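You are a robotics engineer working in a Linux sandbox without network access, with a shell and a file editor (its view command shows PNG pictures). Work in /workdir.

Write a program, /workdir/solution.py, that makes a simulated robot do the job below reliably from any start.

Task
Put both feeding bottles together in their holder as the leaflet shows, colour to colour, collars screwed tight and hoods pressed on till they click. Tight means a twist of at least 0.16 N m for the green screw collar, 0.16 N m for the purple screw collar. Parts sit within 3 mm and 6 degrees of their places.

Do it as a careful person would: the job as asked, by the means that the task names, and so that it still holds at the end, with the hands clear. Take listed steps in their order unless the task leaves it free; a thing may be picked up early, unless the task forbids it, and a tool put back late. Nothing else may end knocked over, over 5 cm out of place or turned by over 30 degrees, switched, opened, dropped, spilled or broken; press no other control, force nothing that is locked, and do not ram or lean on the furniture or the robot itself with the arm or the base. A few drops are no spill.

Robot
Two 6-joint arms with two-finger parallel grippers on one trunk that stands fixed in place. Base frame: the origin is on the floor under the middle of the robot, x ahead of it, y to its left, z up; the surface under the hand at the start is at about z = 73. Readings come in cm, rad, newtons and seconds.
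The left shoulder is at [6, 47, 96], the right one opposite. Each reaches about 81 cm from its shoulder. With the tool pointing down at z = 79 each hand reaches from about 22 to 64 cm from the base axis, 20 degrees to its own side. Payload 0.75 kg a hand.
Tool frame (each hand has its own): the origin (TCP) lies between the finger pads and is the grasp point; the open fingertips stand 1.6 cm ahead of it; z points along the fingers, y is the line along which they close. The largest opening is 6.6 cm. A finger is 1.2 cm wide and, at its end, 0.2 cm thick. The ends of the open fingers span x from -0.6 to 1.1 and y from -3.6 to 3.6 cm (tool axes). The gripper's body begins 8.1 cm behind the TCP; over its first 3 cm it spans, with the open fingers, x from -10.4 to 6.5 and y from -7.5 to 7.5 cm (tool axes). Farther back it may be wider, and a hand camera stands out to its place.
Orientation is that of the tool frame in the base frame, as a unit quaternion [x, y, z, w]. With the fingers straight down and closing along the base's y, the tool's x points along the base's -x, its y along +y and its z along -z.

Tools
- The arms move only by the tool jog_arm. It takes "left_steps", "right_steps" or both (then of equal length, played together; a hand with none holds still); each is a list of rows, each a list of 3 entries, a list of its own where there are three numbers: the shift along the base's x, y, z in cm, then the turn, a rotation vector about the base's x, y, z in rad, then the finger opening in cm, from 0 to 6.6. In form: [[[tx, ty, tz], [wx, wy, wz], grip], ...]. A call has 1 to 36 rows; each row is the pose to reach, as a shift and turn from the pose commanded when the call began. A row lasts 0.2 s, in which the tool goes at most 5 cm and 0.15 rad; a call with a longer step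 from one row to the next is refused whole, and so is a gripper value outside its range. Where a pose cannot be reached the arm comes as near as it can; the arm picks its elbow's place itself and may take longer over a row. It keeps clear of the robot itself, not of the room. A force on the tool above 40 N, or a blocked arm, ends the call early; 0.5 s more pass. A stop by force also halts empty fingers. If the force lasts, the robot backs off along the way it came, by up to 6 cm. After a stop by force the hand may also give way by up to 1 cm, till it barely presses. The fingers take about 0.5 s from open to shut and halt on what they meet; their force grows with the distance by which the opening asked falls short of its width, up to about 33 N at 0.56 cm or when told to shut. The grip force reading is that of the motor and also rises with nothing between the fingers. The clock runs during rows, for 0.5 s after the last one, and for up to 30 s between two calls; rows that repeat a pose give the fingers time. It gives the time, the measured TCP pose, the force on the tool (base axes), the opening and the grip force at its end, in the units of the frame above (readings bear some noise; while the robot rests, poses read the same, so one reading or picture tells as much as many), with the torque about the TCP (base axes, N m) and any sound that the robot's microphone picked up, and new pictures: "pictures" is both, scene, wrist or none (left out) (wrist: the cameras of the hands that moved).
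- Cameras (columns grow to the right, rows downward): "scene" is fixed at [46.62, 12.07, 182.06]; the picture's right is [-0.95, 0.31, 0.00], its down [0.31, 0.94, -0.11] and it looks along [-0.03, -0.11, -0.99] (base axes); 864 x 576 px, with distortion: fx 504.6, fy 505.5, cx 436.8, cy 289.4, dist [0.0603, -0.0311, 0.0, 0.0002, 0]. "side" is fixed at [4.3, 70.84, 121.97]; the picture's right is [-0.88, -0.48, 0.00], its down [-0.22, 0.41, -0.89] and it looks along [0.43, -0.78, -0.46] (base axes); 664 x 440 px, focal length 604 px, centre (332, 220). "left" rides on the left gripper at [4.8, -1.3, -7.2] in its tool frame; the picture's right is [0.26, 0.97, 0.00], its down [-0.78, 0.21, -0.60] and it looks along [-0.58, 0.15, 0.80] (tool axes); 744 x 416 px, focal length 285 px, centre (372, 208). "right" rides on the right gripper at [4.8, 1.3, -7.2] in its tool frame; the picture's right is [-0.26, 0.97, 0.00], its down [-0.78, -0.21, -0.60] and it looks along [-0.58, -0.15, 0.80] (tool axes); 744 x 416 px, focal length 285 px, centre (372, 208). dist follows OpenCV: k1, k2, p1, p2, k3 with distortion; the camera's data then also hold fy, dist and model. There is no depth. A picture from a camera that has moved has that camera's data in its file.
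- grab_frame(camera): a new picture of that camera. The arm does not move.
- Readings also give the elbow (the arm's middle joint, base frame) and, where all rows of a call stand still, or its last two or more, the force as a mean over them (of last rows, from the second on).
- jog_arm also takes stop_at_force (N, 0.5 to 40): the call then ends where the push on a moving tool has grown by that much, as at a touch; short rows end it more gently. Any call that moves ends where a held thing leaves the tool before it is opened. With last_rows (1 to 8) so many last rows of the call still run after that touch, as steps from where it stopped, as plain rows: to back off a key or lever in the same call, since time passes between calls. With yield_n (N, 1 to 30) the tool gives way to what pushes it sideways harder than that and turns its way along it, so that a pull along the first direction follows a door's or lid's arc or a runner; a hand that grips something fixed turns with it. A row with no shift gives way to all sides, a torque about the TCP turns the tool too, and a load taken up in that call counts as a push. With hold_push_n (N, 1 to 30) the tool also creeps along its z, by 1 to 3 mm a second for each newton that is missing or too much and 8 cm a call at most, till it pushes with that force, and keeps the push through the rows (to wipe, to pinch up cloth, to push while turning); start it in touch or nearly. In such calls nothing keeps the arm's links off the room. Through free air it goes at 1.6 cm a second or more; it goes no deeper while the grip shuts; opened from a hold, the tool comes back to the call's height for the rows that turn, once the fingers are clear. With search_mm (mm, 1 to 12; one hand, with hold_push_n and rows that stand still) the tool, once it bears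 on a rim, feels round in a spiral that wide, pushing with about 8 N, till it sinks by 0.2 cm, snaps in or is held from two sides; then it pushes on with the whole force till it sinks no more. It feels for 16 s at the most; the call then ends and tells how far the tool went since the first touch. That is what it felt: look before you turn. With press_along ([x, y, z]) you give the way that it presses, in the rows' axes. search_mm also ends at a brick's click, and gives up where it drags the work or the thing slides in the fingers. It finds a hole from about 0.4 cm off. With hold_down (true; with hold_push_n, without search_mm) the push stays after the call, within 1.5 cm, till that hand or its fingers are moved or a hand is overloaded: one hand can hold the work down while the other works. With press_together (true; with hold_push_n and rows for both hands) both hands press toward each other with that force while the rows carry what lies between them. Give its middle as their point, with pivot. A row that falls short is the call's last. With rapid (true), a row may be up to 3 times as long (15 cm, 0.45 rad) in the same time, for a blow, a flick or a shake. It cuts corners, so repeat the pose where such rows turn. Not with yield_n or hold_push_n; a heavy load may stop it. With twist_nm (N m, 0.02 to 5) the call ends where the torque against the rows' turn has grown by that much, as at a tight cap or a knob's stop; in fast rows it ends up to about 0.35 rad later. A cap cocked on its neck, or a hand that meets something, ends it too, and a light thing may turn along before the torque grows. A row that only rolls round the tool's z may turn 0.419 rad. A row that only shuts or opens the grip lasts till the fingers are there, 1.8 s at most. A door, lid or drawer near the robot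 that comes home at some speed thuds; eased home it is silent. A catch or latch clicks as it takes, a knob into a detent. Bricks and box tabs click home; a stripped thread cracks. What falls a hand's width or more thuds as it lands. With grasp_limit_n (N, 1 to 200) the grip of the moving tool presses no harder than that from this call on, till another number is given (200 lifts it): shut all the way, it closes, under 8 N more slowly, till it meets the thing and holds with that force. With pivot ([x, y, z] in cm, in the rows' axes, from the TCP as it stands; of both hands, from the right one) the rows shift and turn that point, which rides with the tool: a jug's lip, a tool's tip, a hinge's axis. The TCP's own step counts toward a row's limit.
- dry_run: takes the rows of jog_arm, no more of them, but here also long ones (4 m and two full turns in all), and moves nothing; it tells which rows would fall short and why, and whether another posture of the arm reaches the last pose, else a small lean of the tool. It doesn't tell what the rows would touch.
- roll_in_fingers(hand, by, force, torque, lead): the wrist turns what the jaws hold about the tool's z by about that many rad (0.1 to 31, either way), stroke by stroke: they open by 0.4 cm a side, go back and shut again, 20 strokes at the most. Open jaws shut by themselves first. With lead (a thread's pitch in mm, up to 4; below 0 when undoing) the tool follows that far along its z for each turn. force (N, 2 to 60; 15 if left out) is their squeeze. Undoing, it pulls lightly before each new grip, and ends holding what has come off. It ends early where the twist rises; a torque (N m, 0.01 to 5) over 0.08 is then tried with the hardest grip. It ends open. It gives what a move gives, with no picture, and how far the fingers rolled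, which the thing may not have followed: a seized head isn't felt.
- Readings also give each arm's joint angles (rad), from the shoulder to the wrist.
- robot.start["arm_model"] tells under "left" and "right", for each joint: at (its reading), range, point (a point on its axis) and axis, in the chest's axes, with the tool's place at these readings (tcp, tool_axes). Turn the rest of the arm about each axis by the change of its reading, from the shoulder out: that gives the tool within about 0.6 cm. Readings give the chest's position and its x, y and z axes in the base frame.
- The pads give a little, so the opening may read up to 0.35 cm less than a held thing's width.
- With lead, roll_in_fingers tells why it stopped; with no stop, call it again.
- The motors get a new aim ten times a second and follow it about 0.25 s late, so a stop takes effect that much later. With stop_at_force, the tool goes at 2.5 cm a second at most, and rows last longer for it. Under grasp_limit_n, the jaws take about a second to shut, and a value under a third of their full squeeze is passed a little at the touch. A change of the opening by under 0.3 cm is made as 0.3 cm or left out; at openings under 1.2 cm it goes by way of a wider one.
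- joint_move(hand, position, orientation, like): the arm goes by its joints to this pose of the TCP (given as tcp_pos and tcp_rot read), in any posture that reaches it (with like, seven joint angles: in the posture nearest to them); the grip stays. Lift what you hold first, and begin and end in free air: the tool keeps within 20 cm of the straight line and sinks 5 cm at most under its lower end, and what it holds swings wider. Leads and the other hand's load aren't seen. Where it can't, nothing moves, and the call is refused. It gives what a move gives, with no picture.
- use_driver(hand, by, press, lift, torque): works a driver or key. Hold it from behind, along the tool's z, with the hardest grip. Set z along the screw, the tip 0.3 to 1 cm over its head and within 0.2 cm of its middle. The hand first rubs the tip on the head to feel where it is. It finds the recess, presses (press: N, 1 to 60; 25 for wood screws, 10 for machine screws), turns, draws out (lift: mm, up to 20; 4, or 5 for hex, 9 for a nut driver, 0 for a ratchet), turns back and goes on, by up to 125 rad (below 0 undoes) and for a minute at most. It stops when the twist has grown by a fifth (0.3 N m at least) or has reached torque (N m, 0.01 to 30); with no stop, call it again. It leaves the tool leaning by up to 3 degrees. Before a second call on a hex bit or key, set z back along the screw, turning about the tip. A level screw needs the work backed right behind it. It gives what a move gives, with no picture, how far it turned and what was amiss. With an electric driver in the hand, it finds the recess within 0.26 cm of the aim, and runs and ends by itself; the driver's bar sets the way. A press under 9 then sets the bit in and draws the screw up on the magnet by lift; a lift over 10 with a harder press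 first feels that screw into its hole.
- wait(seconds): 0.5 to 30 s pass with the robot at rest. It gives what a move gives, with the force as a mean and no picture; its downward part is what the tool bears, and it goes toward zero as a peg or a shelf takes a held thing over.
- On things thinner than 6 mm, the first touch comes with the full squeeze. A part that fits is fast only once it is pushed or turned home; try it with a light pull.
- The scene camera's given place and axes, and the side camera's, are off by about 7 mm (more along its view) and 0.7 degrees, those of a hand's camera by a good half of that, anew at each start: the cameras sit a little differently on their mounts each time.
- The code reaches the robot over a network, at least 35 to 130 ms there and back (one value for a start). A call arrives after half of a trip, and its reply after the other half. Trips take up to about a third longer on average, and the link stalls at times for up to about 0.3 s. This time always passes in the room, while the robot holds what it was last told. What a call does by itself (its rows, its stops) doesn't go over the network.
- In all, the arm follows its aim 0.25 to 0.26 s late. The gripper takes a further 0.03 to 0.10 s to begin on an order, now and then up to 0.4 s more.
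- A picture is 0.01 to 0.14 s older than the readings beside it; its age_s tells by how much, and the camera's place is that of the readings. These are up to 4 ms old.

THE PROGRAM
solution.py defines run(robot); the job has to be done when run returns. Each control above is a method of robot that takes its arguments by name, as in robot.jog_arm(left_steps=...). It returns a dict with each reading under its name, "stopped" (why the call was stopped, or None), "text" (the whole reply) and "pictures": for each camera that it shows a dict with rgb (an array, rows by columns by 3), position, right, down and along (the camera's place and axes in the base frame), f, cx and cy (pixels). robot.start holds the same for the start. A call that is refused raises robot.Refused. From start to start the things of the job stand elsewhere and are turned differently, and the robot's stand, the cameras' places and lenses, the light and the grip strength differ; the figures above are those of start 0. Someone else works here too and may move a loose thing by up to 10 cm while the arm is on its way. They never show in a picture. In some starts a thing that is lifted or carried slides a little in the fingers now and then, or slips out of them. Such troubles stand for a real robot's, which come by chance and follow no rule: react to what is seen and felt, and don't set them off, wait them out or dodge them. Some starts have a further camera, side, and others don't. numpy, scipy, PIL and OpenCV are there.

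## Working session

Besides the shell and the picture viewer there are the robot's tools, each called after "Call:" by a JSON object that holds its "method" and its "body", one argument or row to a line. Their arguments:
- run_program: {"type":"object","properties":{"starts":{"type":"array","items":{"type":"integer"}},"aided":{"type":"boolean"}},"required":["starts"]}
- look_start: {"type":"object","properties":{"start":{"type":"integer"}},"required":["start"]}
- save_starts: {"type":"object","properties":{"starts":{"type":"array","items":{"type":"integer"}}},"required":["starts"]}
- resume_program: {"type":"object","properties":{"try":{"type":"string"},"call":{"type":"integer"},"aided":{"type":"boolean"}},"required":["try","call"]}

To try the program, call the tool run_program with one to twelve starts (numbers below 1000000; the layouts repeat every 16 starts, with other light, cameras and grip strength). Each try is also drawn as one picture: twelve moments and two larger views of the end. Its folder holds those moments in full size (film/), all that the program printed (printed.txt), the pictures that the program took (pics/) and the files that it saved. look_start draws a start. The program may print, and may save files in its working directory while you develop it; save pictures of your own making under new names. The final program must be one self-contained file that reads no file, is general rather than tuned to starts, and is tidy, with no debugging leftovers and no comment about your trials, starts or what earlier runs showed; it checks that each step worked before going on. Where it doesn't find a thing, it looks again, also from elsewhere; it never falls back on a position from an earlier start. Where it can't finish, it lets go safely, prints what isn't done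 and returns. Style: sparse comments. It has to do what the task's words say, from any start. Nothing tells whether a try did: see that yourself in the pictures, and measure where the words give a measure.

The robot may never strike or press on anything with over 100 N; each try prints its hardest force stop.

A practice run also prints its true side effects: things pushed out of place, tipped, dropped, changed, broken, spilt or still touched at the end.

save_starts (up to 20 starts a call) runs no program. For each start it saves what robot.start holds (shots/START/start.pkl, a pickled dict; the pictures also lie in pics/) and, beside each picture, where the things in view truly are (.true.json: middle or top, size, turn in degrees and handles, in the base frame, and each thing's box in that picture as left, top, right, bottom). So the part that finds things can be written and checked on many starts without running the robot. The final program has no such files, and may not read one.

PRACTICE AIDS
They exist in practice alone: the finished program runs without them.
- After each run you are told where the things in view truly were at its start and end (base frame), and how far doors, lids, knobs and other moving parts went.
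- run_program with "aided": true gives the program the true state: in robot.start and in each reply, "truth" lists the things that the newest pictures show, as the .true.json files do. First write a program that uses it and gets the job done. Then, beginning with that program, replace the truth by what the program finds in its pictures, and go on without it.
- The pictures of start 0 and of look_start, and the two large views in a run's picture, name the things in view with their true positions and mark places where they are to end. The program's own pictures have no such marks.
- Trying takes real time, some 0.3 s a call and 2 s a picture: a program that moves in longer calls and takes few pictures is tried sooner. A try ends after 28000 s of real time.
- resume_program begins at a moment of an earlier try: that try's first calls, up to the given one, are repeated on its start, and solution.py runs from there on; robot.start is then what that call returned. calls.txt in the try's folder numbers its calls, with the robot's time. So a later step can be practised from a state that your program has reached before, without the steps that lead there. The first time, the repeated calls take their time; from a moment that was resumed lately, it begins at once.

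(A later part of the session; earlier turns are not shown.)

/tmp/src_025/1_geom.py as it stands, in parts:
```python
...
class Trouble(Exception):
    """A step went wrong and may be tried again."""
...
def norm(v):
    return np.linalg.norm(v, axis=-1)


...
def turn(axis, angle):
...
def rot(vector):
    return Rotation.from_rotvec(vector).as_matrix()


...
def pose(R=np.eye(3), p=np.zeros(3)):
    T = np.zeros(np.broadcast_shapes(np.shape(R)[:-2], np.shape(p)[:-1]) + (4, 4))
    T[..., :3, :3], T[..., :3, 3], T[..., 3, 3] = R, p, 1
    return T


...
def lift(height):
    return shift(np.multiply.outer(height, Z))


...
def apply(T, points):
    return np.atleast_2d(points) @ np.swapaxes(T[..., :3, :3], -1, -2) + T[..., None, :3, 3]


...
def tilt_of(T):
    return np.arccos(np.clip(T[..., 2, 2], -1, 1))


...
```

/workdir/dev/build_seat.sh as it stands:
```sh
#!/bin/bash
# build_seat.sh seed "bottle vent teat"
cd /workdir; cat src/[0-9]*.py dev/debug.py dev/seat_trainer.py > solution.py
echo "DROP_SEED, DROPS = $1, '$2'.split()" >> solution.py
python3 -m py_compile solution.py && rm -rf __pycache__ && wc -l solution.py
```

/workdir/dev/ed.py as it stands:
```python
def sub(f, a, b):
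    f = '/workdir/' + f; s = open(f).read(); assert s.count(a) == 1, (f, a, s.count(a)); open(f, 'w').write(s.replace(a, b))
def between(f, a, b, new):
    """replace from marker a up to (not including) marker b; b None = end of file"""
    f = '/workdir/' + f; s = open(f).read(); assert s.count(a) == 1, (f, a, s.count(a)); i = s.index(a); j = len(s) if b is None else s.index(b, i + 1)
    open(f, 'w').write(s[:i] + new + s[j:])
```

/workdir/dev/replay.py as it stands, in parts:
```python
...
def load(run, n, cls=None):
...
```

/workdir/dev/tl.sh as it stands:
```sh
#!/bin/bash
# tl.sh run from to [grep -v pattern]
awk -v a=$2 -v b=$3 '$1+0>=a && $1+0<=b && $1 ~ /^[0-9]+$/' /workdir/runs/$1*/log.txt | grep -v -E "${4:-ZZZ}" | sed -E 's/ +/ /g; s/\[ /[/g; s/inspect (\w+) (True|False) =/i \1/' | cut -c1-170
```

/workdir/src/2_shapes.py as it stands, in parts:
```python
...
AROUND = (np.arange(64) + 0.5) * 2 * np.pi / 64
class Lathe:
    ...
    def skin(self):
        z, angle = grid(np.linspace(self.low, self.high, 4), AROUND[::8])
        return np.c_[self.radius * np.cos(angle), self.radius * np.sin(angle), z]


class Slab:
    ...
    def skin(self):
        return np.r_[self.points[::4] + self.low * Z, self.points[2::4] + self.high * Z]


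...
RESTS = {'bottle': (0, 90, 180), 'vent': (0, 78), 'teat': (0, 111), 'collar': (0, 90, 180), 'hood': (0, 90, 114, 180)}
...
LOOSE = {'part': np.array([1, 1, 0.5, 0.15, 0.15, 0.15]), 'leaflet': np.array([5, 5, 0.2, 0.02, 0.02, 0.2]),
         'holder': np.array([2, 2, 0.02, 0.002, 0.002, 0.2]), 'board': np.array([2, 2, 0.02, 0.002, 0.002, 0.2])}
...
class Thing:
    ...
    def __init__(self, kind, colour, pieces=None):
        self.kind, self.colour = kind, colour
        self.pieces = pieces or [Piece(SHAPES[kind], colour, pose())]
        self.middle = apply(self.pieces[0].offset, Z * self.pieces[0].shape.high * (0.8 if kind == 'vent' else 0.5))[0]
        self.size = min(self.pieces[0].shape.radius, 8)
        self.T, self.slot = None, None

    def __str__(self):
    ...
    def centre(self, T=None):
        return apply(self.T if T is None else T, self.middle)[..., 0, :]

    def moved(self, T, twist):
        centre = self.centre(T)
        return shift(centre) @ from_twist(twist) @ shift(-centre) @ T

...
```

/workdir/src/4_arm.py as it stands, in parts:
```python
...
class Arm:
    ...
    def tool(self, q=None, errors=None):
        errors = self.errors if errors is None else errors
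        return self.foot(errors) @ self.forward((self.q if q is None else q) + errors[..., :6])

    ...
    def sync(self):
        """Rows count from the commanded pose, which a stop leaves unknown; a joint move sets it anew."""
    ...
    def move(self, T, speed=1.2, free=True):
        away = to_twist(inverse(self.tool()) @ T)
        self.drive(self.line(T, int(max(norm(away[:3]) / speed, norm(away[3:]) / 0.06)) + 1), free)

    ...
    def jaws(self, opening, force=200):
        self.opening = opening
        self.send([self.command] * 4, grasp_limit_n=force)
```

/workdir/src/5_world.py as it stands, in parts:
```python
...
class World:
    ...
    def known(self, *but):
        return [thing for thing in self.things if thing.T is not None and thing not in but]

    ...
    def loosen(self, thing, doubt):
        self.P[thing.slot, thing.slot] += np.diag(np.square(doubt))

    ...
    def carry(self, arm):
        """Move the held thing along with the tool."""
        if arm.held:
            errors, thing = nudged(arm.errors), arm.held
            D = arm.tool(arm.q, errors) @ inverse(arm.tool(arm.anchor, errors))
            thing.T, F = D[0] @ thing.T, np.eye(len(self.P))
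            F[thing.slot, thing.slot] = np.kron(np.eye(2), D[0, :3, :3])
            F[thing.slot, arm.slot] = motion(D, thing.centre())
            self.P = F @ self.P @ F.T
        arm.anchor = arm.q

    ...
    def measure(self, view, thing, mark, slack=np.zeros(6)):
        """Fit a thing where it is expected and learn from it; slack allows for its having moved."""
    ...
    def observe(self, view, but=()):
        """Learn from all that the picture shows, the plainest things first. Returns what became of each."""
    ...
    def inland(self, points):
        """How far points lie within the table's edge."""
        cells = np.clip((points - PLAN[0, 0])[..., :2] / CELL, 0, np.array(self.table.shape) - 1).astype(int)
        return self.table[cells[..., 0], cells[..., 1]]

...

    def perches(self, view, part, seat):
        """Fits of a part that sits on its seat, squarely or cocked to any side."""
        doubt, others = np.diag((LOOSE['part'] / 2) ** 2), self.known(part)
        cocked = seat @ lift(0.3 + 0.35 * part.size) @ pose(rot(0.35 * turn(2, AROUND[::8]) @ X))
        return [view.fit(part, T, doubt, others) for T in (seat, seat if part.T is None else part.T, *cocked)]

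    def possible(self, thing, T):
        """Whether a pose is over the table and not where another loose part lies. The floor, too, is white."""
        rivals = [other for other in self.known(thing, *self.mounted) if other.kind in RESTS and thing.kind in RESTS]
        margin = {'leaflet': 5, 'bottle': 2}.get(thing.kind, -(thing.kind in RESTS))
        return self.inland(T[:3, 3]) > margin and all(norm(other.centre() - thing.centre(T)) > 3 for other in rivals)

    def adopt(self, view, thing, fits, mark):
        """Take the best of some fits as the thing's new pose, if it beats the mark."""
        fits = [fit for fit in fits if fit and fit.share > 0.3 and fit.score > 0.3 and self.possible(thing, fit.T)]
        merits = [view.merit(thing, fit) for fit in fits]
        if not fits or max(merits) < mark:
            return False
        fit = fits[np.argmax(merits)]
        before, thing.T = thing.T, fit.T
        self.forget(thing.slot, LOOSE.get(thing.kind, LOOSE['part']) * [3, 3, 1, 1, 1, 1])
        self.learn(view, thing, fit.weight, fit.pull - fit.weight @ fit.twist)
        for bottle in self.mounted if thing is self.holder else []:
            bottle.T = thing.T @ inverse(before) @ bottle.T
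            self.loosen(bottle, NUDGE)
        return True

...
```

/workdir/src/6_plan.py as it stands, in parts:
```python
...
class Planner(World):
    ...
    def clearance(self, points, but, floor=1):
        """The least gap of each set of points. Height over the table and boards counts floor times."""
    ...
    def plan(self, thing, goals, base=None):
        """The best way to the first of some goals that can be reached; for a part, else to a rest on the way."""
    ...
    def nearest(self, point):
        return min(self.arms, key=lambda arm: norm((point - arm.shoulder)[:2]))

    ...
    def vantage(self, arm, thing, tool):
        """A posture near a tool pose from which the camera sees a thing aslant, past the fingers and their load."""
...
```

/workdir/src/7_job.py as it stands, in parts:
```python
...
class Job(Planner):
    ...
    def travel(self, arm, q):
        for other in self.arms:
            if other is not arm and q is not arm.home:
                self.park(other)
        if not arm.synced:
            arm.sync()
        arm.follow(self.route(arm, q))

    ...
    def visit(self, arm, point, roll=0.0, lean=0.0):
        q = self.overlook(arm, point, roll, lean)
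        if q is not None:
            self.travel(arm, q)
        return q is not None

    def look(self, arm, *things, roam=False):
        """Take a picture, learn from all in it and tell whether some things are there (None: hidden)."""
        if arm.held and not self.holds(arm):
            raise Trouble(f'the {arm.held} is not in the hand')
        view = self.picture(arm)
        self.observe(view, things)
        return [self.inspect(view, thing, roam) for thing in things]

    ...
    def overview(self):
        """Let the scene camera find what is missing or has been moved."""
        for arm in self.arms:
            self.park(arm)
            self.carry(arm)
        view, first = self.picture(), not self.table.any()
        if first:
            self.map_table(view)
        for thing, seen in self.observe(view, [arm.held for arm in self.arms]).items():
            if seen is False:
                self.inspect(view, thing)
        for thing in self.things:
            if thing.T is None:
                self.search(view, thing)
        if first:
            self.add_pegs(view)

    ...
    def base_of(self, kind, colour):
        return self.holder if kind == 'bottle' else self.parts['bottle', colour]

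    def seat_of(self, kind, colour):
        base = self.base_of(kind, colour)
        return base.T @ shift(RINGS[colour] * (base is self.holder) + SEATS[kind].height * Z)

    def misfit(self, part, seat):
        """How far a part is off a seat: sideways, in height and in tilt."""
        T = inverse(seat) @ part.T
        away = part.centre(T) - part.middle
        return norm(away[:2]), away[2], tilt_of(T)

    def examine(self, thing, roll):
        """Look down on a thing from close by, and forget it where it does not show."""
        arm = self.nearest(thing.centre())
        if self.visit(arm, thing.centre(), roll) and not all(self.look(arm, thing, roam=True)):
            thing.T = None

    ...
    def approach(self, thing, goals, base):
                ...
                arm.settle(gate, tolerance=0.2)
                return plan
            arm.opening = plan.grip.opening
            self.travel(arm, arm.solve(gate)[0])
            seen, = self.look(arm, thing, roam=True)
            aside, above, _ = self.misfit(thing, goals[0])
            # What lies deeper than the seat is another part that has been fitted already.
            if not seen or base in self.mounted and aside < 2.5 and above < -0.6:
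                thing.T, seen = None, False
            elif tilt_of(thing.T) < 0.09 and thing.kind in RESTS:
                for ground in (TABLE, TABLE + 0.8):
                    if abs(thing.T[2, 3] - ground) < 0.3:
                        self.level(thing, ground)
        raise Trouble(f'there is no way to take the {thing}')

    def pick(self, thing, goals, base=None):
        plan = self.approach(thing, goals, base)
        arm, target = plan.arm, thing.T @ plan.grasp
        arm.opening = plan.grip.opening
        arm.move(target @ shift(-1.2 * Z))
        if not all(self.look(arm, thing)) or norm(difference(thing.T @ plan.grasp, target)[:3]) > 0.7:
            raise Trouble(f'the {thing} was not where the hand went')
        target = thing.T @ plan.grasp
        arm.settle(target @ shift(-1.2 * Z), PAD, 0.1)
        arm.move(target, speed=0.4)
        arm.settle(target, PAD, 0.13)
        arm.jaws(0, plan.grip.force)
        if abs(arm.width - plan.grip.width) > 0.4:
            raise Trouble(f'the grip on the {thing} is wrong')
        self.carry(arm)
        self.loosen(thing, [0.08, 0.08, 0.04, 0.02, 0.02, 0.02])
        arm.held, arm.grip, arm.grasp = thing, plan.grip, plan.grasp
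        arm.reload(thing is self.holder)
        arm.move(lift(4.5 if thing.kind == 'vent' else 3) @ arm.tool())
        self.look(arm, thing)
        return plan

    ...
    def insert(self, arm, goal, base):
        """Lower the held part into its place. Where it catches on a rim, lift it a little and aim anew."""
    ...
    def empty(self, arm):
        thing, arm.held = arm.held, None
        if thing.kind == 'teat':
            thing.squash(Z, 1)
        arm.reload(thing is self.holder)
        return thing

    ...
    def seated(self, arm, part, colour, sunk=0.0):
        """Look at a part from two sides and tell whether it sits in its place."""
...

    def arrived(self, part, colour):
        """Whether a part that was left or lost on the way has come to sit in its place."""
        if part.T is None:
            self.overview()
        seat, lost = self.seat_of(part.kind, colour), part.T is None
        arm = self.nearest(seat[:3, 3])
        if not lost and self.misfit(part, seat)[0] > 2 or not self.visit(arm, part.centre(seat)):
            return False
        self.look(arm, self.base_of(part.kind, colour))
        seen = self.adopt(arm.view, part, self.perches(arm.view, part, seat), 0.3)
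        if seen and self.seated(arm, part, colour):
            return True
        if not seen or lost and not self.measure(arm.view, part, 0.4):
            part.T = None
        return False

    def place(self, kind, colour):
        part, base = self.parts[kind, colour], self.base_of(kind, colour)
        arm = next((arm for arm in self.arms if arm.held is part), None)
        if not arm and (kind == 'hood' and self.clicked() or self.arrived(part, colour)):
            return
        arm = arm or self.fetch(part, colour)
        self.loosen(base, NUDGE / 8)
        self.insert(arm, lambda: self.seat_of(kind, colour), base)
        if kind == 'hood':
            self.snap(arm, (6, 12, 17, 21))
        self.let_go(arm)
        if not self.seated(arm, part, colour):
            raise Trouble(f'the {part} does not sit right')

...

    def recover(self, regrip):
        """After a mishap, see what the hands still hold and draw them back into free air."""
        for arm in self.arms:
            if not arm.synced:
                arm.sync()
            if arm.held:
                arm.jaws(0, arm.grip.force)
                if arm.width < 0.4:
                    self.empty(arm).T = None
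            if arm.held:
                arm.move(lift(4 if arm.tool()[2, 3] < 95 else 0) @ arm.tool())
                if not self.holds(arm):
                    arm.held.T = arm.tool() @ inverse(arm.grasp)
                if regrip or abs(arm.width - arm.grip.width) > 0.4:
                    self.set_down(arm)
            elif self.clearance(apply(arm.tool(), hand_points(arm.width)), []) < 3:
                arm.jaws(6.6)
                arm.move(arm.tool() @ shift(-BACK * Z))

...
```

```bash
cd /workdir; dev/tl.sh 041_start304 280 310 "pic[0-9]|settle|travel| move " | cut -c1-150 | head -40; echo; dev/tl.sh 041_start304 758 800 "pic[0-9]|settle|travel| move " | cut -c1-150 | head -30;  dev/tl.sh 041_start304 873 900 "pic[0-9]|settle|travel| move " | cut -c1-150 | head -24
```

```text
280 INJECT drop atea [42.09 4.39 88.98] ([42.2, 4.7, 87.2], 0)
280 TROUBLE injected drop
280 TROUBLE injected drop
280 > recover 
281 jaws L 0 2 = w2.01 at [42.16 4.33 88.85] F[0.3 -0.3 3.7] M[0.02 0. 0.06] q5 0.70 lag 0
282 > set_down L
282 > lay L
282 > hover L None
283 TROUBLE the amber teat is not in the hand
283 TROUBLE the amber teat is not in the hand
283 TROUBLE the amber teat is not in the hand
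283 > recover 
284 jaws L 0 2 = w0.06 at [52.12 38.03 78.31] F[0.9 -0.7 1.7] M[-0.01 0.02 0.01] q5 0.80 lag 6
284 > place teat green
284 > arrived atea green
286 misfit atea = (25.69 -11.34 0.17) 
286 < arrived atea green = False 
287 inspect gbot = True 0.32/0.74 tw[0.2 0.1 1.2] at [41.97 4.47 74.09] tilt 0.1 true [42.2, 4.5, 79.5] 0 err [-2.22 -0.26 -0.11]
287 inspect atea = False 0.25/0.87 tw[1. -0.65 3.24] at [41.78 29.93 73.87] tilt 9.7 true [42.2, 4.6, 87.2] 0 err [-6.69 255.59 -113.57]
287 > pick atea gbot
287 plan atea gbot = plan(1.7 L tip0.55 lean5 goal[41.99 4.48 85.19] tilt0) 
289 i atea False 0.16/1.00 tw[-1.19 6.61 1.53] at [41.78 29.93 73.87] tilt 9.7 true [42.2, 4.6, 87.2] 0 err [-6.68 255.58 -113.57]
289 misfit atea = (25.69 -11.34 0.17) 
289 > find atea
295 ADOPT atea mark 0.35 [4.18 -0.16 0.27 -7.77 -10.59 0.81]
295 i atea True 0.04/0.86 tw[-0.86 -0.92 -0.11] at [56.67 29.97 74. ] tilt 10.1 true [42.2, 4.6, 87.2] 0 err [144.2 257.18 -112.27]
295 plan atea gbot = plan(0.7 L tip0.55 lean10 goal[41.99 4.48 85.19] tilt0) 
297 i atea False 0.25/1.00 tw[0.75 -1.62 1.08] at [56.67 29.97 74. ] tilt 10.1 true [42.2, 4.6, 87.2] 0 err [144.2 257.18 -112.27]
297 misfit atea = (29.71 -11.19 0.18) 
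297 > find atea
299 inspect gbot = True 0.34/0.74 tw[0.03 0.04 -0.23] at [41.97 4.47 74.09] tilt 0.1 true [42.2, 4.5, 79.5] 0 err [-2.2 -0.24 -0.11]
303 i atea False 0.04/1.00 tw[0.76 -0.26 -0.25] at [52.83 30.18 73.64] tilt 5.7 true [42.2, 4.6, 87.2] 0 err [108.01 256.69 -115.68]
303 > find atea
309 i atea False 0.08/1.00 tw[-1.88 -0.62 1.43] at [52.77 30.19 73.56] tilt 10.0 true [42.2, 4.6, 87.2] 0 err [109.06 256.81 -116.68]
309 > find atea

758 INJECT drop phoo [43.41 -4.69 93.15] ([44.2, -3.7, 88.0], 25)
758 TROUBLE injected drop
758 TROUBLE injected drop
758 > recover 
759 jaws R 0 200 = w0.0 at [43.44 -5.44 93.64] F[0.9 -0.5 -1. ] M[0.06 0. -0.03] q5 1.90 lag 30
760 jaws R 6.60 = w6.57 at [43.44 -5.43 93.69] F[0. 0.3 -1.2] M[-0.01 -0.04 0.04] q5 1.90 lag 29
761 > place hood purple
761 > arrived phoo purple
763 inspect pbot = False 0.22/0.52 tw[3.59 4.04 20.13] at [43.15 -5.08 74.11] tilt 0.2 true [43.3, -5.0, 79.5] 0 err [-1.46 -0.65 0.08]
765 i pbot False 0.27/0.43 tw[0.2 -0.06 -3.09] at [43.15 -5.08 74.11] tilt 0.2 true [43.3, -5.0, 79.5] 0 err [-1.47 -0.64 0.08]
765 > seated R phoo purple
766 i pbot 0.41/0.23 tw[-0.13 -0.42 -1.62] at [43.15 -5.08 74.11] tilt 0.2 true [43.3, -5.0, 79.5] 0 err [-1.48 -0.64 0.08]
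766 i phoo True 0.37/0.93 tw[1.07 1.24 -3.67] at [43.36 -3.83 86.68] tilt 17.7 true [44.2, -3.7, 88.0] 25 err [-6.55 -7.54 7.16]
768 i pbot True 0.55/0.26 tw[0.49 0.26 -1.49] at [43.15 -5.08 74.11] tilt 0.2 true [43.3, -5.0, 79.5] 0 err [-1.48 -0.69 0.07]
768 i phoo True 0.35/0.90 tw[0.93 0.99 -3.38] at [43.42 -3.77 86.48] tilt 17.8 true [44.2, -3.7, 88.0] 25 err [-6.05 -7.01 5.17]
768 misfit phoo = (0.77 0.48 0.31) 
768 < seated R phoo purple = False 
768 < arrived phoo purple = False 
770 inspect pbot = False 0.23/0.53 tw[3.72 3.79 18.26] at [43.15 -5.08 74.11] tilt 0.2 true [43.3, -5.0, 79.5] 0 err [-1.49 -0.69 0.07]
770 > pick phoo pbot
770 > find phoo
771 inspect pbot = False 0.22/0.53 tw[3.82 3.83 18.06] at [43.14 -5.08 74.11] tilt 0.2 true [43.3, -5.0, 79.5] 0 err [-1.5 -0.69 0.07]
779 plan phoo pbot = plan(2.7 R tip0.4 lean30 goal[43.16 -5.05 85.91] tilt0) 
782 i phoo False 0.00/1.00 tw[0. 0. 0.] at [69.23 -22.9 73.15] tilt 1.8 true [44.2, -3.7, 88.0] 25 err [250.22 -192.63 -127.18]
782 misfit phoo = (31.62 -12.78 0.03) 
782 > find phoo
784 inspect pbot = False 0.21/0.53 tw[3.84 3.92 18.5 ] at [43.14 -5.09 74.11] tilt 0.2 true [43.3, -5.0, 79.5] 0 err [-1.57 -0.76 0.08]
795 i phoo False 0.00/1.00 tw[0. 0. 0.] at [68.77 -22.86 73.16] tilt 2.3 true [44.2, -3.7, 88.0] 25 err [246. -192.38 -127.05]
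795 > find phoo
797 inspect pbot = False 0.20/0.53 tw[3.51 3.75 16.52] at [43.13 -5.1 74.11] tilt 0.2 true [43.3, -5.0, 79.5] 0 err [-1.62 -0.81 0.08]
873 i phoo False 0.00/1.00 tw[0. 0. 0.] at [68.76 -22.85 73.23] tilt 2.8 true [44.2, -3.7, 88.0] 25 err [245.92 -192.48 -126.36]
873 TROUBLE there is no way to take the purple hood
873 TROUBLE there is no way to take the purple hood
873 > recover 
873 > place hood purple
873 > arrived phoo purple
875 inspect pbot = False 0.23/0.53 tw[3.76 4.33 18.91] at [43.12 -5.11 74.11] tilt 0.2 true [43.3, -5.0, 79.5] 0 err [-1.72 -0.9 0.12]
877 i pbot False 0.28/0.43 tw[-0.16 -0.41 -1.58] at [43.12 -5.11 74.11] tilt 0.2 true [43.3, -5.0, 79.5] 0 err [-1.72 -0.9 0.12]
877 > seated R phoo purple
878 i pbot 0.52/0.21 tw[-0. -0.06 -1.55] at [43.12 -5.11 74.11] tilt 0.2 true [43.3, -5.0, 79.5] 0 err [-1.73 -0.91 0.12]
878 i phoo True 0.64/1.00 tw[1.56 1.8 -4.26] at [43.28 -4.59 86.18] tilt 25.9 true [44.2, -3.7, 88.0] 25 err [-3.58 -1.49 0.99]
880 i pbot 0.59/0.24 tw[0.32 0.29 -1.18] at [43.12 -5.11 74.11] tilt 0.2 true [43.3, -5.0, 79.5] 0 err [-1.74 -0.91 0.12]
880 i phoo True 0.58/1.00 tw[1.29 1.32 -2.96] at [43.31 -4.56 86.1 ] tilt 25.9 true [44.2, -3.7, 88.0] 25 err [-3.31 -1.2 0.22]
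880 misfit phoo = (1.44 -0.02 0.45) 
880 < seated R phoo purple = False 
880 < arrived phoo purple = False 
882 > pick phoo pbot
882 plan phoo pbot = plan(2.2 R tip0.4 lean35 goal[43.13 -5.07 85.91] tilt0) 
884 i phoo True 0.49/1.00 tw[1.15 1.04 -2.16] at [43.32 -4.57 86.09] tilt 26.2 true [44.2, -3.7, 88.0] 25 err [-3.26 -1.1 0.04]
884 misfit phoo = (1.46 -0.04 0.45) 
884 plan phoo pbot = plan(1.9 R tip0.4 lean35 goal[43.13 -5.07 85.91] tilt0) 
886 i phoo True 0.46/1.00 tw[0.8 0.5 -1.42] at [43.35 -4.56 86.05] tilt 26.1 true [44.2, -3.7, 88.0] 25 err [-3.07 -0.97 -0.3 ]
886 misfit phoo = (1.48 -0.07 0.45) 
886 plan phoo pbot = plan(1.9 R tip0.4 lean35 goal[43.13 -5.07 85.91] tilt0) 
```

```bash
cd /workdir && PYTHONPATH=dev python3 - <<'E'
from ed import *
sub('src/2_shapes.py',"        self.T, self.slot = None, None\n","        self.T, self.slot, self.phantoms = None, None, []\n")
sub('src/2_shapes.py','''    def moved(self, T, twist):''','''    def refute(self):
        """The thing is not where it was taken to be; that place is not to be believed again."""
        self.phantoms.append(self.centre())
        self.T = None

    def moved(self, T, twist):''')
between('src/5_world.py',"    def perches(","    def adopt(",'''    def perches(self, view, part, seat):
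        """Fits of a part that sits on its seat, squarely or cocked to any side."""
        doubt, others = np.diag((LOOSE['part'] / 2) ** 2), self.known(part)
        for T in (seat, *seat @ lift(0.3 + 0.35 * part.size) @ pose(rot(0.35 * turn(2, AROUND[::8]) @ X))):
            fit = view.fit(part, T, doubt, others)
            if fit:
                yield from (fit, view.fit(part, fit.T, doubt, others))

    def possible(self, thing, T):
        """Whether a pose is over the table and not where another loose part lies. The floor, too, is white."""
        taken = [other.centre() for other in self.known(thing, *self.mounted) if other.kind in RESTS and thing.kind in RESTS]
        margin = {'leaflet': 5, 'bottle': 2}.get(thing.kind, -(thing.kind in RESTS))
        return self.inland(T[:3, 3]) > margin and all(norm(place - thing.centre(T)) > 3 for place in taken + thing.phantoms)

''')
J='src/7_job.py'
sub(J,'''        if thing.T is None:
            raise Trouble(f'the {thing} is not to be found')''','''        if thing.T is None:
            thing.phantoms = []
            raise Trouble(f'the {thing} is not to be found')''')
sub(J,'''and not all(self.look(arm, thing, roam=True)):
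            thing.T = None''','''and not all(self.look(arm, thing, roam=True)):
            thing.refute()''')
sub(J,'''                thing.T, seen = None, False
''','''                thing.refute()
                seen = False
''')
sub(J,'''        arm.held, arm.grip, arm.grasp = thing, plan.grip, plan.grasp
''','''        arm.held, arm.grip, arm.grasp, thing.phantoms = thing, plan.grip, plan.grasp, []
''')
between(J,"    def arrived(","    def place(",'''    def arrived(self, part, colour):
        """Whether a part that was left or lost on the way has come to sit in its place."""
        if part.T is None:
            self.overview()
        seat = self.seat_of(part.kind, colour)
        arm = self.nearest(seat[:3, 3])
        if part.T is not None and self.misfit(part, seat)[0] > 2 or not self.visit(arm, part.centre(seat)):
            return False
        part.T, part.phantoms = None, [place for place in part.phantoms if norm(place - part.centre(seat)) > 5]
        self.look(arm, self.base_of(part.kind, colour))
        if self.adopt(arm.view, part, self.perches(arm.view, part, seat), 0.3):
            if self.seated(arm, part, colour):
                return True
            if not self.measure(arm.view, part, 0.4):
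                part.T = None
        return False

''')
between(J,"    def recover(","            if arm.held:\n                arm.move(lift(4",'''    def check_grip(self, arm):
        """Give up a thing that has slipped out or come down on something, and a collar that may have caught its thread."""
        arm.jaws(0, arm.grip.force)
        self.carry(arm)
        thing, slipped = arm.held, abs(arm.width - arm.grip.width) > 0.4
        gap = self.clearance(apply(thing.T, thing.skin()), [thing])
        if slipped and gap < 2.5 or thing.kind == 'collar' and gap < 1:
            self.loosen(self.empty(arm), LOOSE['part'])
        elif arm.width < 0.4:
            self.empty(arm).T = None

    def recover(self, regrip):
        """After a mishap, see what the hands still hold and draw them back into free air."""
        for arm in self.arms:
            if not arm.synced:
                arm.sync()
            if arm.held:
                self.check_grip(arm)
''')
E
sed -n '/def check_grip/,/def persist/p' src/7_job.py; cat > /tmp/t4.py <<'E'
import sys; sys.path.insert(0,'dev')
from replay import *
import time
for run,n,k,c in (('041_start304',765,'hood','purple'),('041_start304',877,'hood','purple'),('040_start211',150,'bottle','green')):
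    w,v=load(run,n); b=w.parts[k,c]; b.T=None; w.observe(v); seat=w.seat_of(k,c); t=time.process_time()
    fits=list(w.perches(v,b,seat)); print(n,[f and (float(round(f.score,2)),round(np.degrees(tilt_of(f.T)))) for f in fits]); print(w.adopt(v,b,fits,.3),b.centre(),np.degrees(tilt_of(b.T)),time.process_time()-t)
E
python3 /tmp/t4.py
```

```text
    def check_grip(self, arm):
        """Give up a thing that has slipped out or come down on something, and a collar that may have caught its thread."""
        arm.jaws(0, arm.grip.force)
        self.carry(arm)
        thing, slipped = arm.held, abs(arm.width - arm.grip.width) > 0.4
        gap = self.clearance(apply(thing.T, thing.skin()), [thing])
        if slipped and gap < 2.5 or thing.kind == 'collar' and gap < 1:
            self.loosen(self.empty(arm), LOOSE['part'])
        elif arm.width < 0.4:
            self.empty(arm).T = None

    def recover(self, regrip):
        """After a mishap, see what the hands still hold and draw them back into free air."""
        for arm in self.arms:
            if not arm.synced:
                arm.sync()
            if arm.held:
                self.check_grip(arm)
            if arm.held:
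                arm.move(lift(4 if arm.tool()[2, 3] < 95 else 0) @ arm.tool())
                if not self.holds(arm):
                    arm.held.T = arm.tool() @ inverse(arm.grasp)
                if regrip or abs(arm.width - arm.grip.width) > 0.4:
                    self.set_down(arm)
            elif self.clearance(apply(arm.tool(), hand_points(arm.width)), []) < 3:
                arm.jaws(6.6)
                arm.move(arm.tool() @ shift(-BACK * Z))

    def persist(self, step, *args):
765 [(0.32, 2), (0.33, 2), (0.3, 18), (0.23, 19), (0.31, 20), (0.34, 19), (0.35, 24), (0.36, 27), (0.34, 15), (0.36, 16), (0.26, 17), (0.34, 13), (0.32, 17), (0.34, 16), (0.35, 21), (0.3, 22), (0.37, 18), (0.38, 17)]
True [43.51 -4.45 88.75] 16.58567291209698 0.44587240000000006
877 [(0.41, 4), (0.43, 5), (0.31, 19), (0.27, 19), (0.33, 22), (0.35, 22), (0.43, 27), (0.56, 27), (0.28, 18), (0.38, 13), (0.25, 17), (0.32, 17), (0.26, 18), (0.3, 19), (0.29, 22), (0.28, 24), (0.38, 16), (0.39, 17)]
True [43.82 -3.89 88.16] 26.745343189311622 0.4178807199999999
150 [(0.16, 5), (0.11, 7), (0.12, 24), (0.11, 25), (0.07, 21), (0.09, 21), (0.05, 20), (0.06, 18), (0.1, 23), (0.09, 24), (0.08, 24), (0.09, 25), (0.11, 19), (0.1, 18), (0.49, 21), (0.49, 21), (0.48, 21), (0.49, 21)]
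True [39.19 -1.69 80.48] 21.07794597541738 0.45347617000000007
```

```bash
cd /workdir && PYTHONPATH=dev python3 - <<'E'
from ed import *
between('src/5_world.py',"    def possible(","    def adopt(",'''    def possible(self, thing, T):
        """Whether a pose is over the table, not where another loose part lies and not refuted twice before."""
        rivals = [other for other in self.known(thing, *self.mounted) if other.kind in RESTS and thing.kind in RESTS]
        margin = {'leaflet': 5, 'bottle': 2}.get(thing.kind, -(thing.kind in RESTS))  # The floor, too, is white.
        return (self.inland(T[:3, 3]) > margin and all(norm(other.centre() - thing.centre(T)) > 3 for other in rivals)
                and sum(norm(place - thing.centre(T)) < 3 for place in thing.phantoms) < 2)

''')
sub('src/2_shapes.py','''        """The thing is not where it was taken to be; that place is not to be believed again."""
''','''        """Note that the thing is not where it was taken to be."""
''')
E
dev/build_seat.sh 2 "bottle vent teat collar hood"
```

```text
1829 solution.py
```

Call:
{"method": "run_program", "body": {
  "starts": [303,305,306],
  "aided": true
}}

```text
start 303: the program ran to its end; ended at 936 s after 602 calls; force stops 0; side effects: none; picture: runs/042_start303/film.png
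truly, at the start (base frame, cm): twin bottle holder middle [40.2, -1.8, 74.8], turned -76.0 degrees; green banded bottle middle [54.1, 41.5, 79.2], turned -13.0 degrees; blue vent tube middle [54.5, 26.0, 78.2], turned -90.0 degrees; amber teat middle [46.5, 30.9, 75.8], turned 109.0 degrees; purple banded bottle middle [50.9, -27.3, 79.2], turned -72.0 degrees; blue vent tube middle [53.2, -19.7, 78.2], turned -171.0 degrees; amber teat middle [44.3, -19.9, 75.8], turned -21.0 degrees; green screw collar middle [34.7, 28.3, 74.3], turned -62.0 degrees; green teat hood middle [35.7, 44.7, 75.1], turned 138.0 degrees; purple screw collar middle [34.1, -23.1, 74.3], turned 110.0 degrees; purple teat hood middle [63.8, -26.8, 75.1], turned 78.0 degrees; purple bottle board middle [49.5, -26.0, 74.9], turned -90.0 degrees; green bottle board middle [48.5, 32.0, 74.9], turned -90.0 degrees
truly, at the end (base frame, cm): twin bottle holder middle [40.2, -1.7, 74.8], turned -76.0 degrees; green banded bottle middle [39.1, 3.0, 79.5], turned -128.0 degrees; blue vent tube middle [39.1, 3.0, 82.1], turned -176.0 degrees; amber teat middle [39.1, 3.0, 87.2], turned 28.0 degrees; purple banded bottle middle [41.4, -6.5, 79.5], turned -122.0 degrees; blue vent tube middle [41.4, -6.6, 82.1], turned 123.0 degrees; amber teat middle [41.3, -6.5, 87.2], turned -66.0 degrees; green screw collar middle [39.1, 3.0, 85.0], turned -112.0 degrees; green teat hood middle [39.1, 3.0, 88.0], turned -47.0 degrees; purple screw collar middle [41.4, -6.5, 85.0], turned 168.0 degrees; purple teat hood middle [41.4, -6.5, 88.0], turned 135.0 degrees; green bottle board middle [48.5, 32.0, 74.9], turned -90.0 degrees

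start 305: the program ran to its end; ended at 950 s after 589 calls; force stops 0; side effects: none; picture: runs/042_start305/film.png
truly, at the start (base frame, cm): twin bottle holder middle [41.4, -4.6, 74.8], turned -50.0 degrees; green banded bottle middle [49.3, 30.1, 79.2], turned -50.0 degrees; blue vent tube middle [42.2, 42.0, 77.4], turned 108.0 degrees; amber teat middle [58.0, 28.2, 75.8], turned -7.0 degrees; purple banded bottle middle [66.7, -25.8, 75.5], turned 101.0 degrees; blue vent tube middle [63.0, -44.4, 77.4], turned 100.0 degrees; amber teat middle [36.9, -20.9, 75.6], turned -91.0 degrees; green screw collar middle [37.9, 23.8, 75.0], turned -17.0 degrees; green teat hood middle [55.1, 41.9, 75.1], turned 128.0 degrees; purple screw collar middle [33.1, -29.3, 74.3], turned 165.0 degrees; purple teat hood middle [41.7, -36.1, 75.9], turned 125.0 degrees; green bottle board middle [48.9, 25.5, 74.9], turned -88.0 degrees; purple bottle board middle [49.0, -28.4, 74.9], turned -85.0 degrees
truly, at the end (base frame, cm): twin bottle holder middle [41.5, -1.6, 74.8], turned -80.0 degrees; green banded bottle middle [40.6, 3.0, 79.5], turned 30.0 degrees; blue vent tube middle [40.6, 3.0, 82.1], turned -151.0 degrees; amber teat middle [40.6, 3.0, 87.2], turned 85.0 degrees; purple banded bottle middle [42.4, -6.3, 79.5], turned -83.0 degrees; blue vent tube middle [42.4, -6.3, 82.1], turned -39.0 degrees; amber teat middle [42.4, -6.2, 87.2], turned 7.0 degrees; green screw collar middle [40.6, 3.0, 85.0], turned 45.0 degrees; green teat hood middle [40.6, 3.0, 88.0], turned 77.0 degrees; purple screw collar middle [42.4, -6.3, 85.0], turned 44.0 degrees; purple teat hood middle [42.4, -6.3, 88.0], turned -175.0 degrees; purple bottle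 board middle [49.0, -28.4, 74.9], turned -85.0 degrees

start 306: the program ran to its end; ended at 876 s after 527 calls; force stops 0; side effects: none; picture: runs/042_start306/film.png
truly, at the start (base frame, cm): twin bottle holder middle [52.7, -7.1, 74.8], turned 158.0 degrees; green banded bottle middle [51.2, 21.2, 79.2], turned -176.0 degrees; blue vent tube middle [42.2, 18.7, 78.2], turned -155.0 degrees; amber teat middle [40.1, 11.2, 75.8], turned 41.0 degrees; purple banded bottle middle [65.4, -46.6, 78.4], turned 173.0 degrees; blue vent tube middle [54.7, -21.5, 77.4], turned 19.0 degrees; amber teat middle [35.3, -21.7, 75.0], turned -72.0 degrees; green screw collar middle [52.3, 35.4, 74.3], turned 13.0 degrees; green teat hood middle [42.2, 36.5, 75.1], turned -16.0 degrees; purple screw collar middle [47.7, -38.7, 75.1], turned 101.0 degrees; purple teat hood middle [36.7, -44.4, 75.6], turned -16.0 degrees; green bottle board middle [48.4, 17.4, 74.9], turned -96.0 degrees; purple bottle board middle [49.5, -36.0, 74.9], turned -90.0 degrees
truly, at the end (base frame, cm): twin bottle holder middle [42.5, -6.8, 74.8], turned -52.0 degrees; green banded bottle middle [39.5, -3.0, 79.5], turned 59.0 degrees; blue vent tube middle [39.6, -3.0, 82.1], turned 170.0 degrees; amber teat middle [39.6, -3.0, 87.2], turned -10.0 degrees; purple banded bottle middle [45.5, -10.6, 79.5], turned 126.0 degrees; blue vent tube middle [45.5, -10.5, 82.1], turned -92.0 degrees; amber teat middle [45.5, -10.5, 87.2], turned -174.0 degrees; green screw collar middle [39.5, -3.0, 85.0], turned -19.0 degrees; green teat hood middle [39.5, -3.0, 87.9], turned 32.0 degrees; purple screw collar middle [45.5, -10.6, 85.0], turned -152.0 degrees; purple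 teat hood middle [45.5, -10.6, 88.0], turned 176.0 degrees; purple bottle board middle [49.5, -36.0, 74.9], turned -90.0 degrees
```

```bash
cd /workdir; cat > dev/seat_ev.sh <<'E'
#!/bin/bash
for d in /workdir/runs/$1*; do echo == ${d##*/}; grep -E "INJECT|TROUBLE|STOPPED|> find|> make_room|> set_down|< arrived.*True|> pick|Error|END" $d/log.txt | grep -v -E "injected|torque grew" | tr -s ' ' | sed -E 's/INJECT //; s/TROUBLE /!/; s/the //g; s/drop (\w+) \[[^]]*\] \(\[[^,]*,[^,]*,/DROP \1 (/; s/> pick (\w+).*/\1/; s/< arrived.*/ok/; s/stopped in row //' | uniq | cut -c1-60 | tr '\n' '|' | cut -c1-${2:-1800}; echo; done
E
chmod +x dev/seat_ev.sh; dev/seat_ev.sh 042; python3 dev/sum.py 042 | grep ==  | cut -c1-120
```

```text
== 042_start303
 36 gbot| 56 DROP gbot ( 79.5], 0)| 64 ok| 66 pbot| 85 DROP pbot ( 79.5], 1)| 93 ok| 95 bven|118 DROP bven ( 82.1], 0)|126 ok|128 bven|147 DROP bven ( 82.1], 0)|155 ok|157 atea|174 DROP atea ( 87.2], 0)|182 ok|184 atea|204 DROP atea ( 87.2], 0)|214 atea|250 gcol|271 DROP gcol ( 86.2], 20)|281 gcol|398 pcol|416 DROP pcol ( 85.8], 10)|424 ok|478 ghoo|510 DROP ghoo ( 88.1], 0)|557 phoo|578 DROP phoo ( 88.1], 0)|602 END cpu 105.474667367 robot time 936.4|

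== 042_start305
 34 whol| 61 gbot| 85 DROP gbot ( 79.6], 1)| 93 ok| 95 pbot|121 pbot|143 DROP pbot ( 79.5], 0)|151 ok|153 bven|174 DROP bven ( 82.1], 0)|182 ok|184 bven|200 DROP bven ( 82.1], 0)|208 ok|210 atea|231 DROP atea ( 87.2], 0)|239 ok|241 atea|260 DROP atea ( 87.2], 0)|268 ok|270 gcol|290 DROP gcol ( 85.5], 0)|298 ok|326 !grip on green collar is wrong|366 pcol|384 DROP pcol ( 86.2], 22)|394 pcol|491 ghoo|520 DROP ghoo ( 88.1], 0)|544 phoo|563 DROP phoo ( 88.1], 0)|589 END cpu 99.87730937100001 robot time 949.9|

== 042_start306
 34 whol| 59 gbot| 79 DROP gbot ( 79.5], 0)| 88 ok| 90 pbot|113 DROP pbot ( 79.5], 0)|121 ok|123 bven|143 DROP bven ( 82.1], 0)|152 ok|154 bven|179 DROP bven ( 82.1], 0)|187 ok|189 atea|207 DROP atea ( 87.2], 0)|216 ok|218 atea|235 DROP atea ( 87.2], 0)|245 atea|253 !grip on amber teat is wrong|260 ok|262 gcol|278 DROP gcol ( 85.5], 0)|287 ok|346 pcol|368 DROP pcol ( 85.5], 0)|376 ok|428 ghoo|452 DROP ghoo ( 88.1], 0)|478 phoo|501 DROP phoo ( 88.1], 0)|527 END cpu 98.20571847 robot time 875.6|

== 042_start303 screwed [533, 532] snaps 2 domes 0 
== 042_start305 screwed [533, 546] snaps 2 domes 0 
== 042_start306 screwed [566, 539] snaps 2 domes 0 
```

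```bash
cd /workdir; cp -r src dev/src_042; cat dev/build_drops.sh; cat dev/drops.py; dev/tl.sh 042_start306 235 253 "pic[0-9]|settle|travel| move " | cut -c1-150 | head -24
```

```text
#!/bin/bash
# build_drops.sh seed chance "kinds"
cd /workdir; cat src/[0-9]*.py dev/debug.py dev/drops.py > solution.py
echo "DROP_SEED, DROP_CHANCE, DROP_KINDS = $1, $2, '$3'.split()" >> solution.py
python3 -m py_compile solution.py && rm -rf __pycache__ && wc -l solution.py

# ---- injected drops (dev only)
RNG = None; TRIED = set()
_hover = Job.hover
def hover_(self, arm, goal, base):
    global RNG
    if RNG is None: RNG = np.random.default_rng(int(abs(sum(self.robot.start['left_tcp_pos'])) * 100) + DROP_SEED)
    t = arm.held
    if t not in TRIED and t.kind in DROP_KINDS:
        TRIED.add(t)
        if RNG.random() < DROP_CHANCE:
            gate = self.gate(arm, goal(), base)
            if gate is not None:
                for other in self.arms:
                    if other is not arm: self.park(other)
                path = self.route(arm, self.vantage(arm, base, gate) if base else arm.solve(gate)[0])
                length = np.r_[0, np.cumsum(norm(np.diff(arm.tool(path)[:, :3, 3], axis=0)))]
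                k = max(2, np.searchsorted(length, RNG.uniform(0, 0.9) * length[-1]))
                arm.follow(path[:k]); say('INJECT drop', nm(t), arm.tool()[:3, 3])
                arm.opening = min(6.6, arm.width + 1.5); arm.send([arm.command] * 3); arm.jaws(0)
                raise Trouble('injected drop')
    return _hover(self, arm, goal, base)
Job.hover = hover_
_persist = Job.persist
def persist_(self, step, *args):
    start = STATE['n']
    def guarded(*a):
        if STATE['n'] - start > 330: raise RuntimeError('gave up')
        return step(*a)
    return _persist(self, guarded, *args)
Job.persist = persist_
235 INJECT drop atea [46. -10.74 90.82] ([45.5, -10.4, 87.2], 0)
235 TROUBLE injected drop
235 TROUBLE injected drop
235 > recover 
236 jaws R 0 2 = w0.0 at [46.24 -10.78 90.96] F[2.7 3. -1.3] M[-0.04 0. -0.02] q5 0.60 lag -1
237 jaws R 6.60 = w6.55 at [46.23 -10.86 90.93] F[2.4 1.4 -0.8] M[0.06 -0.01 0.04] q5 0.60 lag -2
238 > place teat purple
238 > arrived atea purple
238 misfit atea = (0.23 3.67 0.00) 
240 i pbot False 0.29/0.56 tw[-0.48 -0.18 0.33] at [46.01 -10.6 74.14] tilt 0.1 true [45.4, -10.5, 79.5] 0 err [6.1 -0.96 0.41]
240 > seated R atea purple
241 i pbot True 0.31/0.49 tw[-0.09 0.09 -0.19] at [46.01 -10.6 74.14] tilt 0.1 true [45.4, -10.5, 79.5] 0 err [6.09 -0.95 0.41]
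241 i atea True 0.80/0.61 tw[0.13 0.09 -1.28] at [46.15 -10.42 84.76] tilt 2.3 true [45.5, -10.5, 87.2] 0 err [7.12 1.26 -4.42]
243 i pbot True 0.36/0.49 tw[-0.41 -0.41 1.24] at [46.01 -10.6 74.14] tilt 0.1 true [45.4, -10.5, 79.5] 0 err [6.1 -0.97 0.4 ]
243 i atea True 0.83/0.60 tw[-0.04 0.18 -0.6 ] at [46.16 -10.4 84.72] tilt 1.9 true [45.5, -10.5, 87.2] 0 err [7.13 1.35 -4.86]
243 misfit atea = (0.30 -0.53 0.03) 
243 < seated R atea purple = False 
243 < arrived atea purple = False 
245 inspect pbot = False 0.32/0.52 tw[-0.95 -0.16 -2.87] at [46.01 -10.61 74.14] tilt 0.1 true [45.4, -10.5, 79.5] 0 err [6.07 -0.98 0.4 ]
245 > pick atea pbot
245 plan atea pbot = plan(0.9 R tip0.55 lean5 goal[46.01 -10.59 85.24] tilt0) 
247 i atea True 0.77/1.00 tw[-1.25 -1.31 3.8 ] at [46.08 -10.48 85.02] tilt 0.8 true [45.5, -10.5, 87.2] 0 err [6.06 0.32 -1.8 ]
247 misfit atea = (0.16 -0.22 0.01) 
247 plan atea pbot = plan(0.3 R tip0.55 lean5 goal[46.01 -10.59 85.24] tilt0) 
```

```bash
cd /workdir && PYTHONPATH=dev python3 - <<'E'
from ed import *
sub('src/7_job.py','''seat), 0.3):
            if self.seated''','''seat), 0.3):
            self.travel(arm, self.vantage(arm, part, pose(arm.tool()[:3, :3], part.centre(seat) + 8 * Z)))
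            if self.seated''')
E
dev/build_drops.sh 5 0.22 "holder bottle vent teat collar hood"
```

```text
1830 solution.py
```

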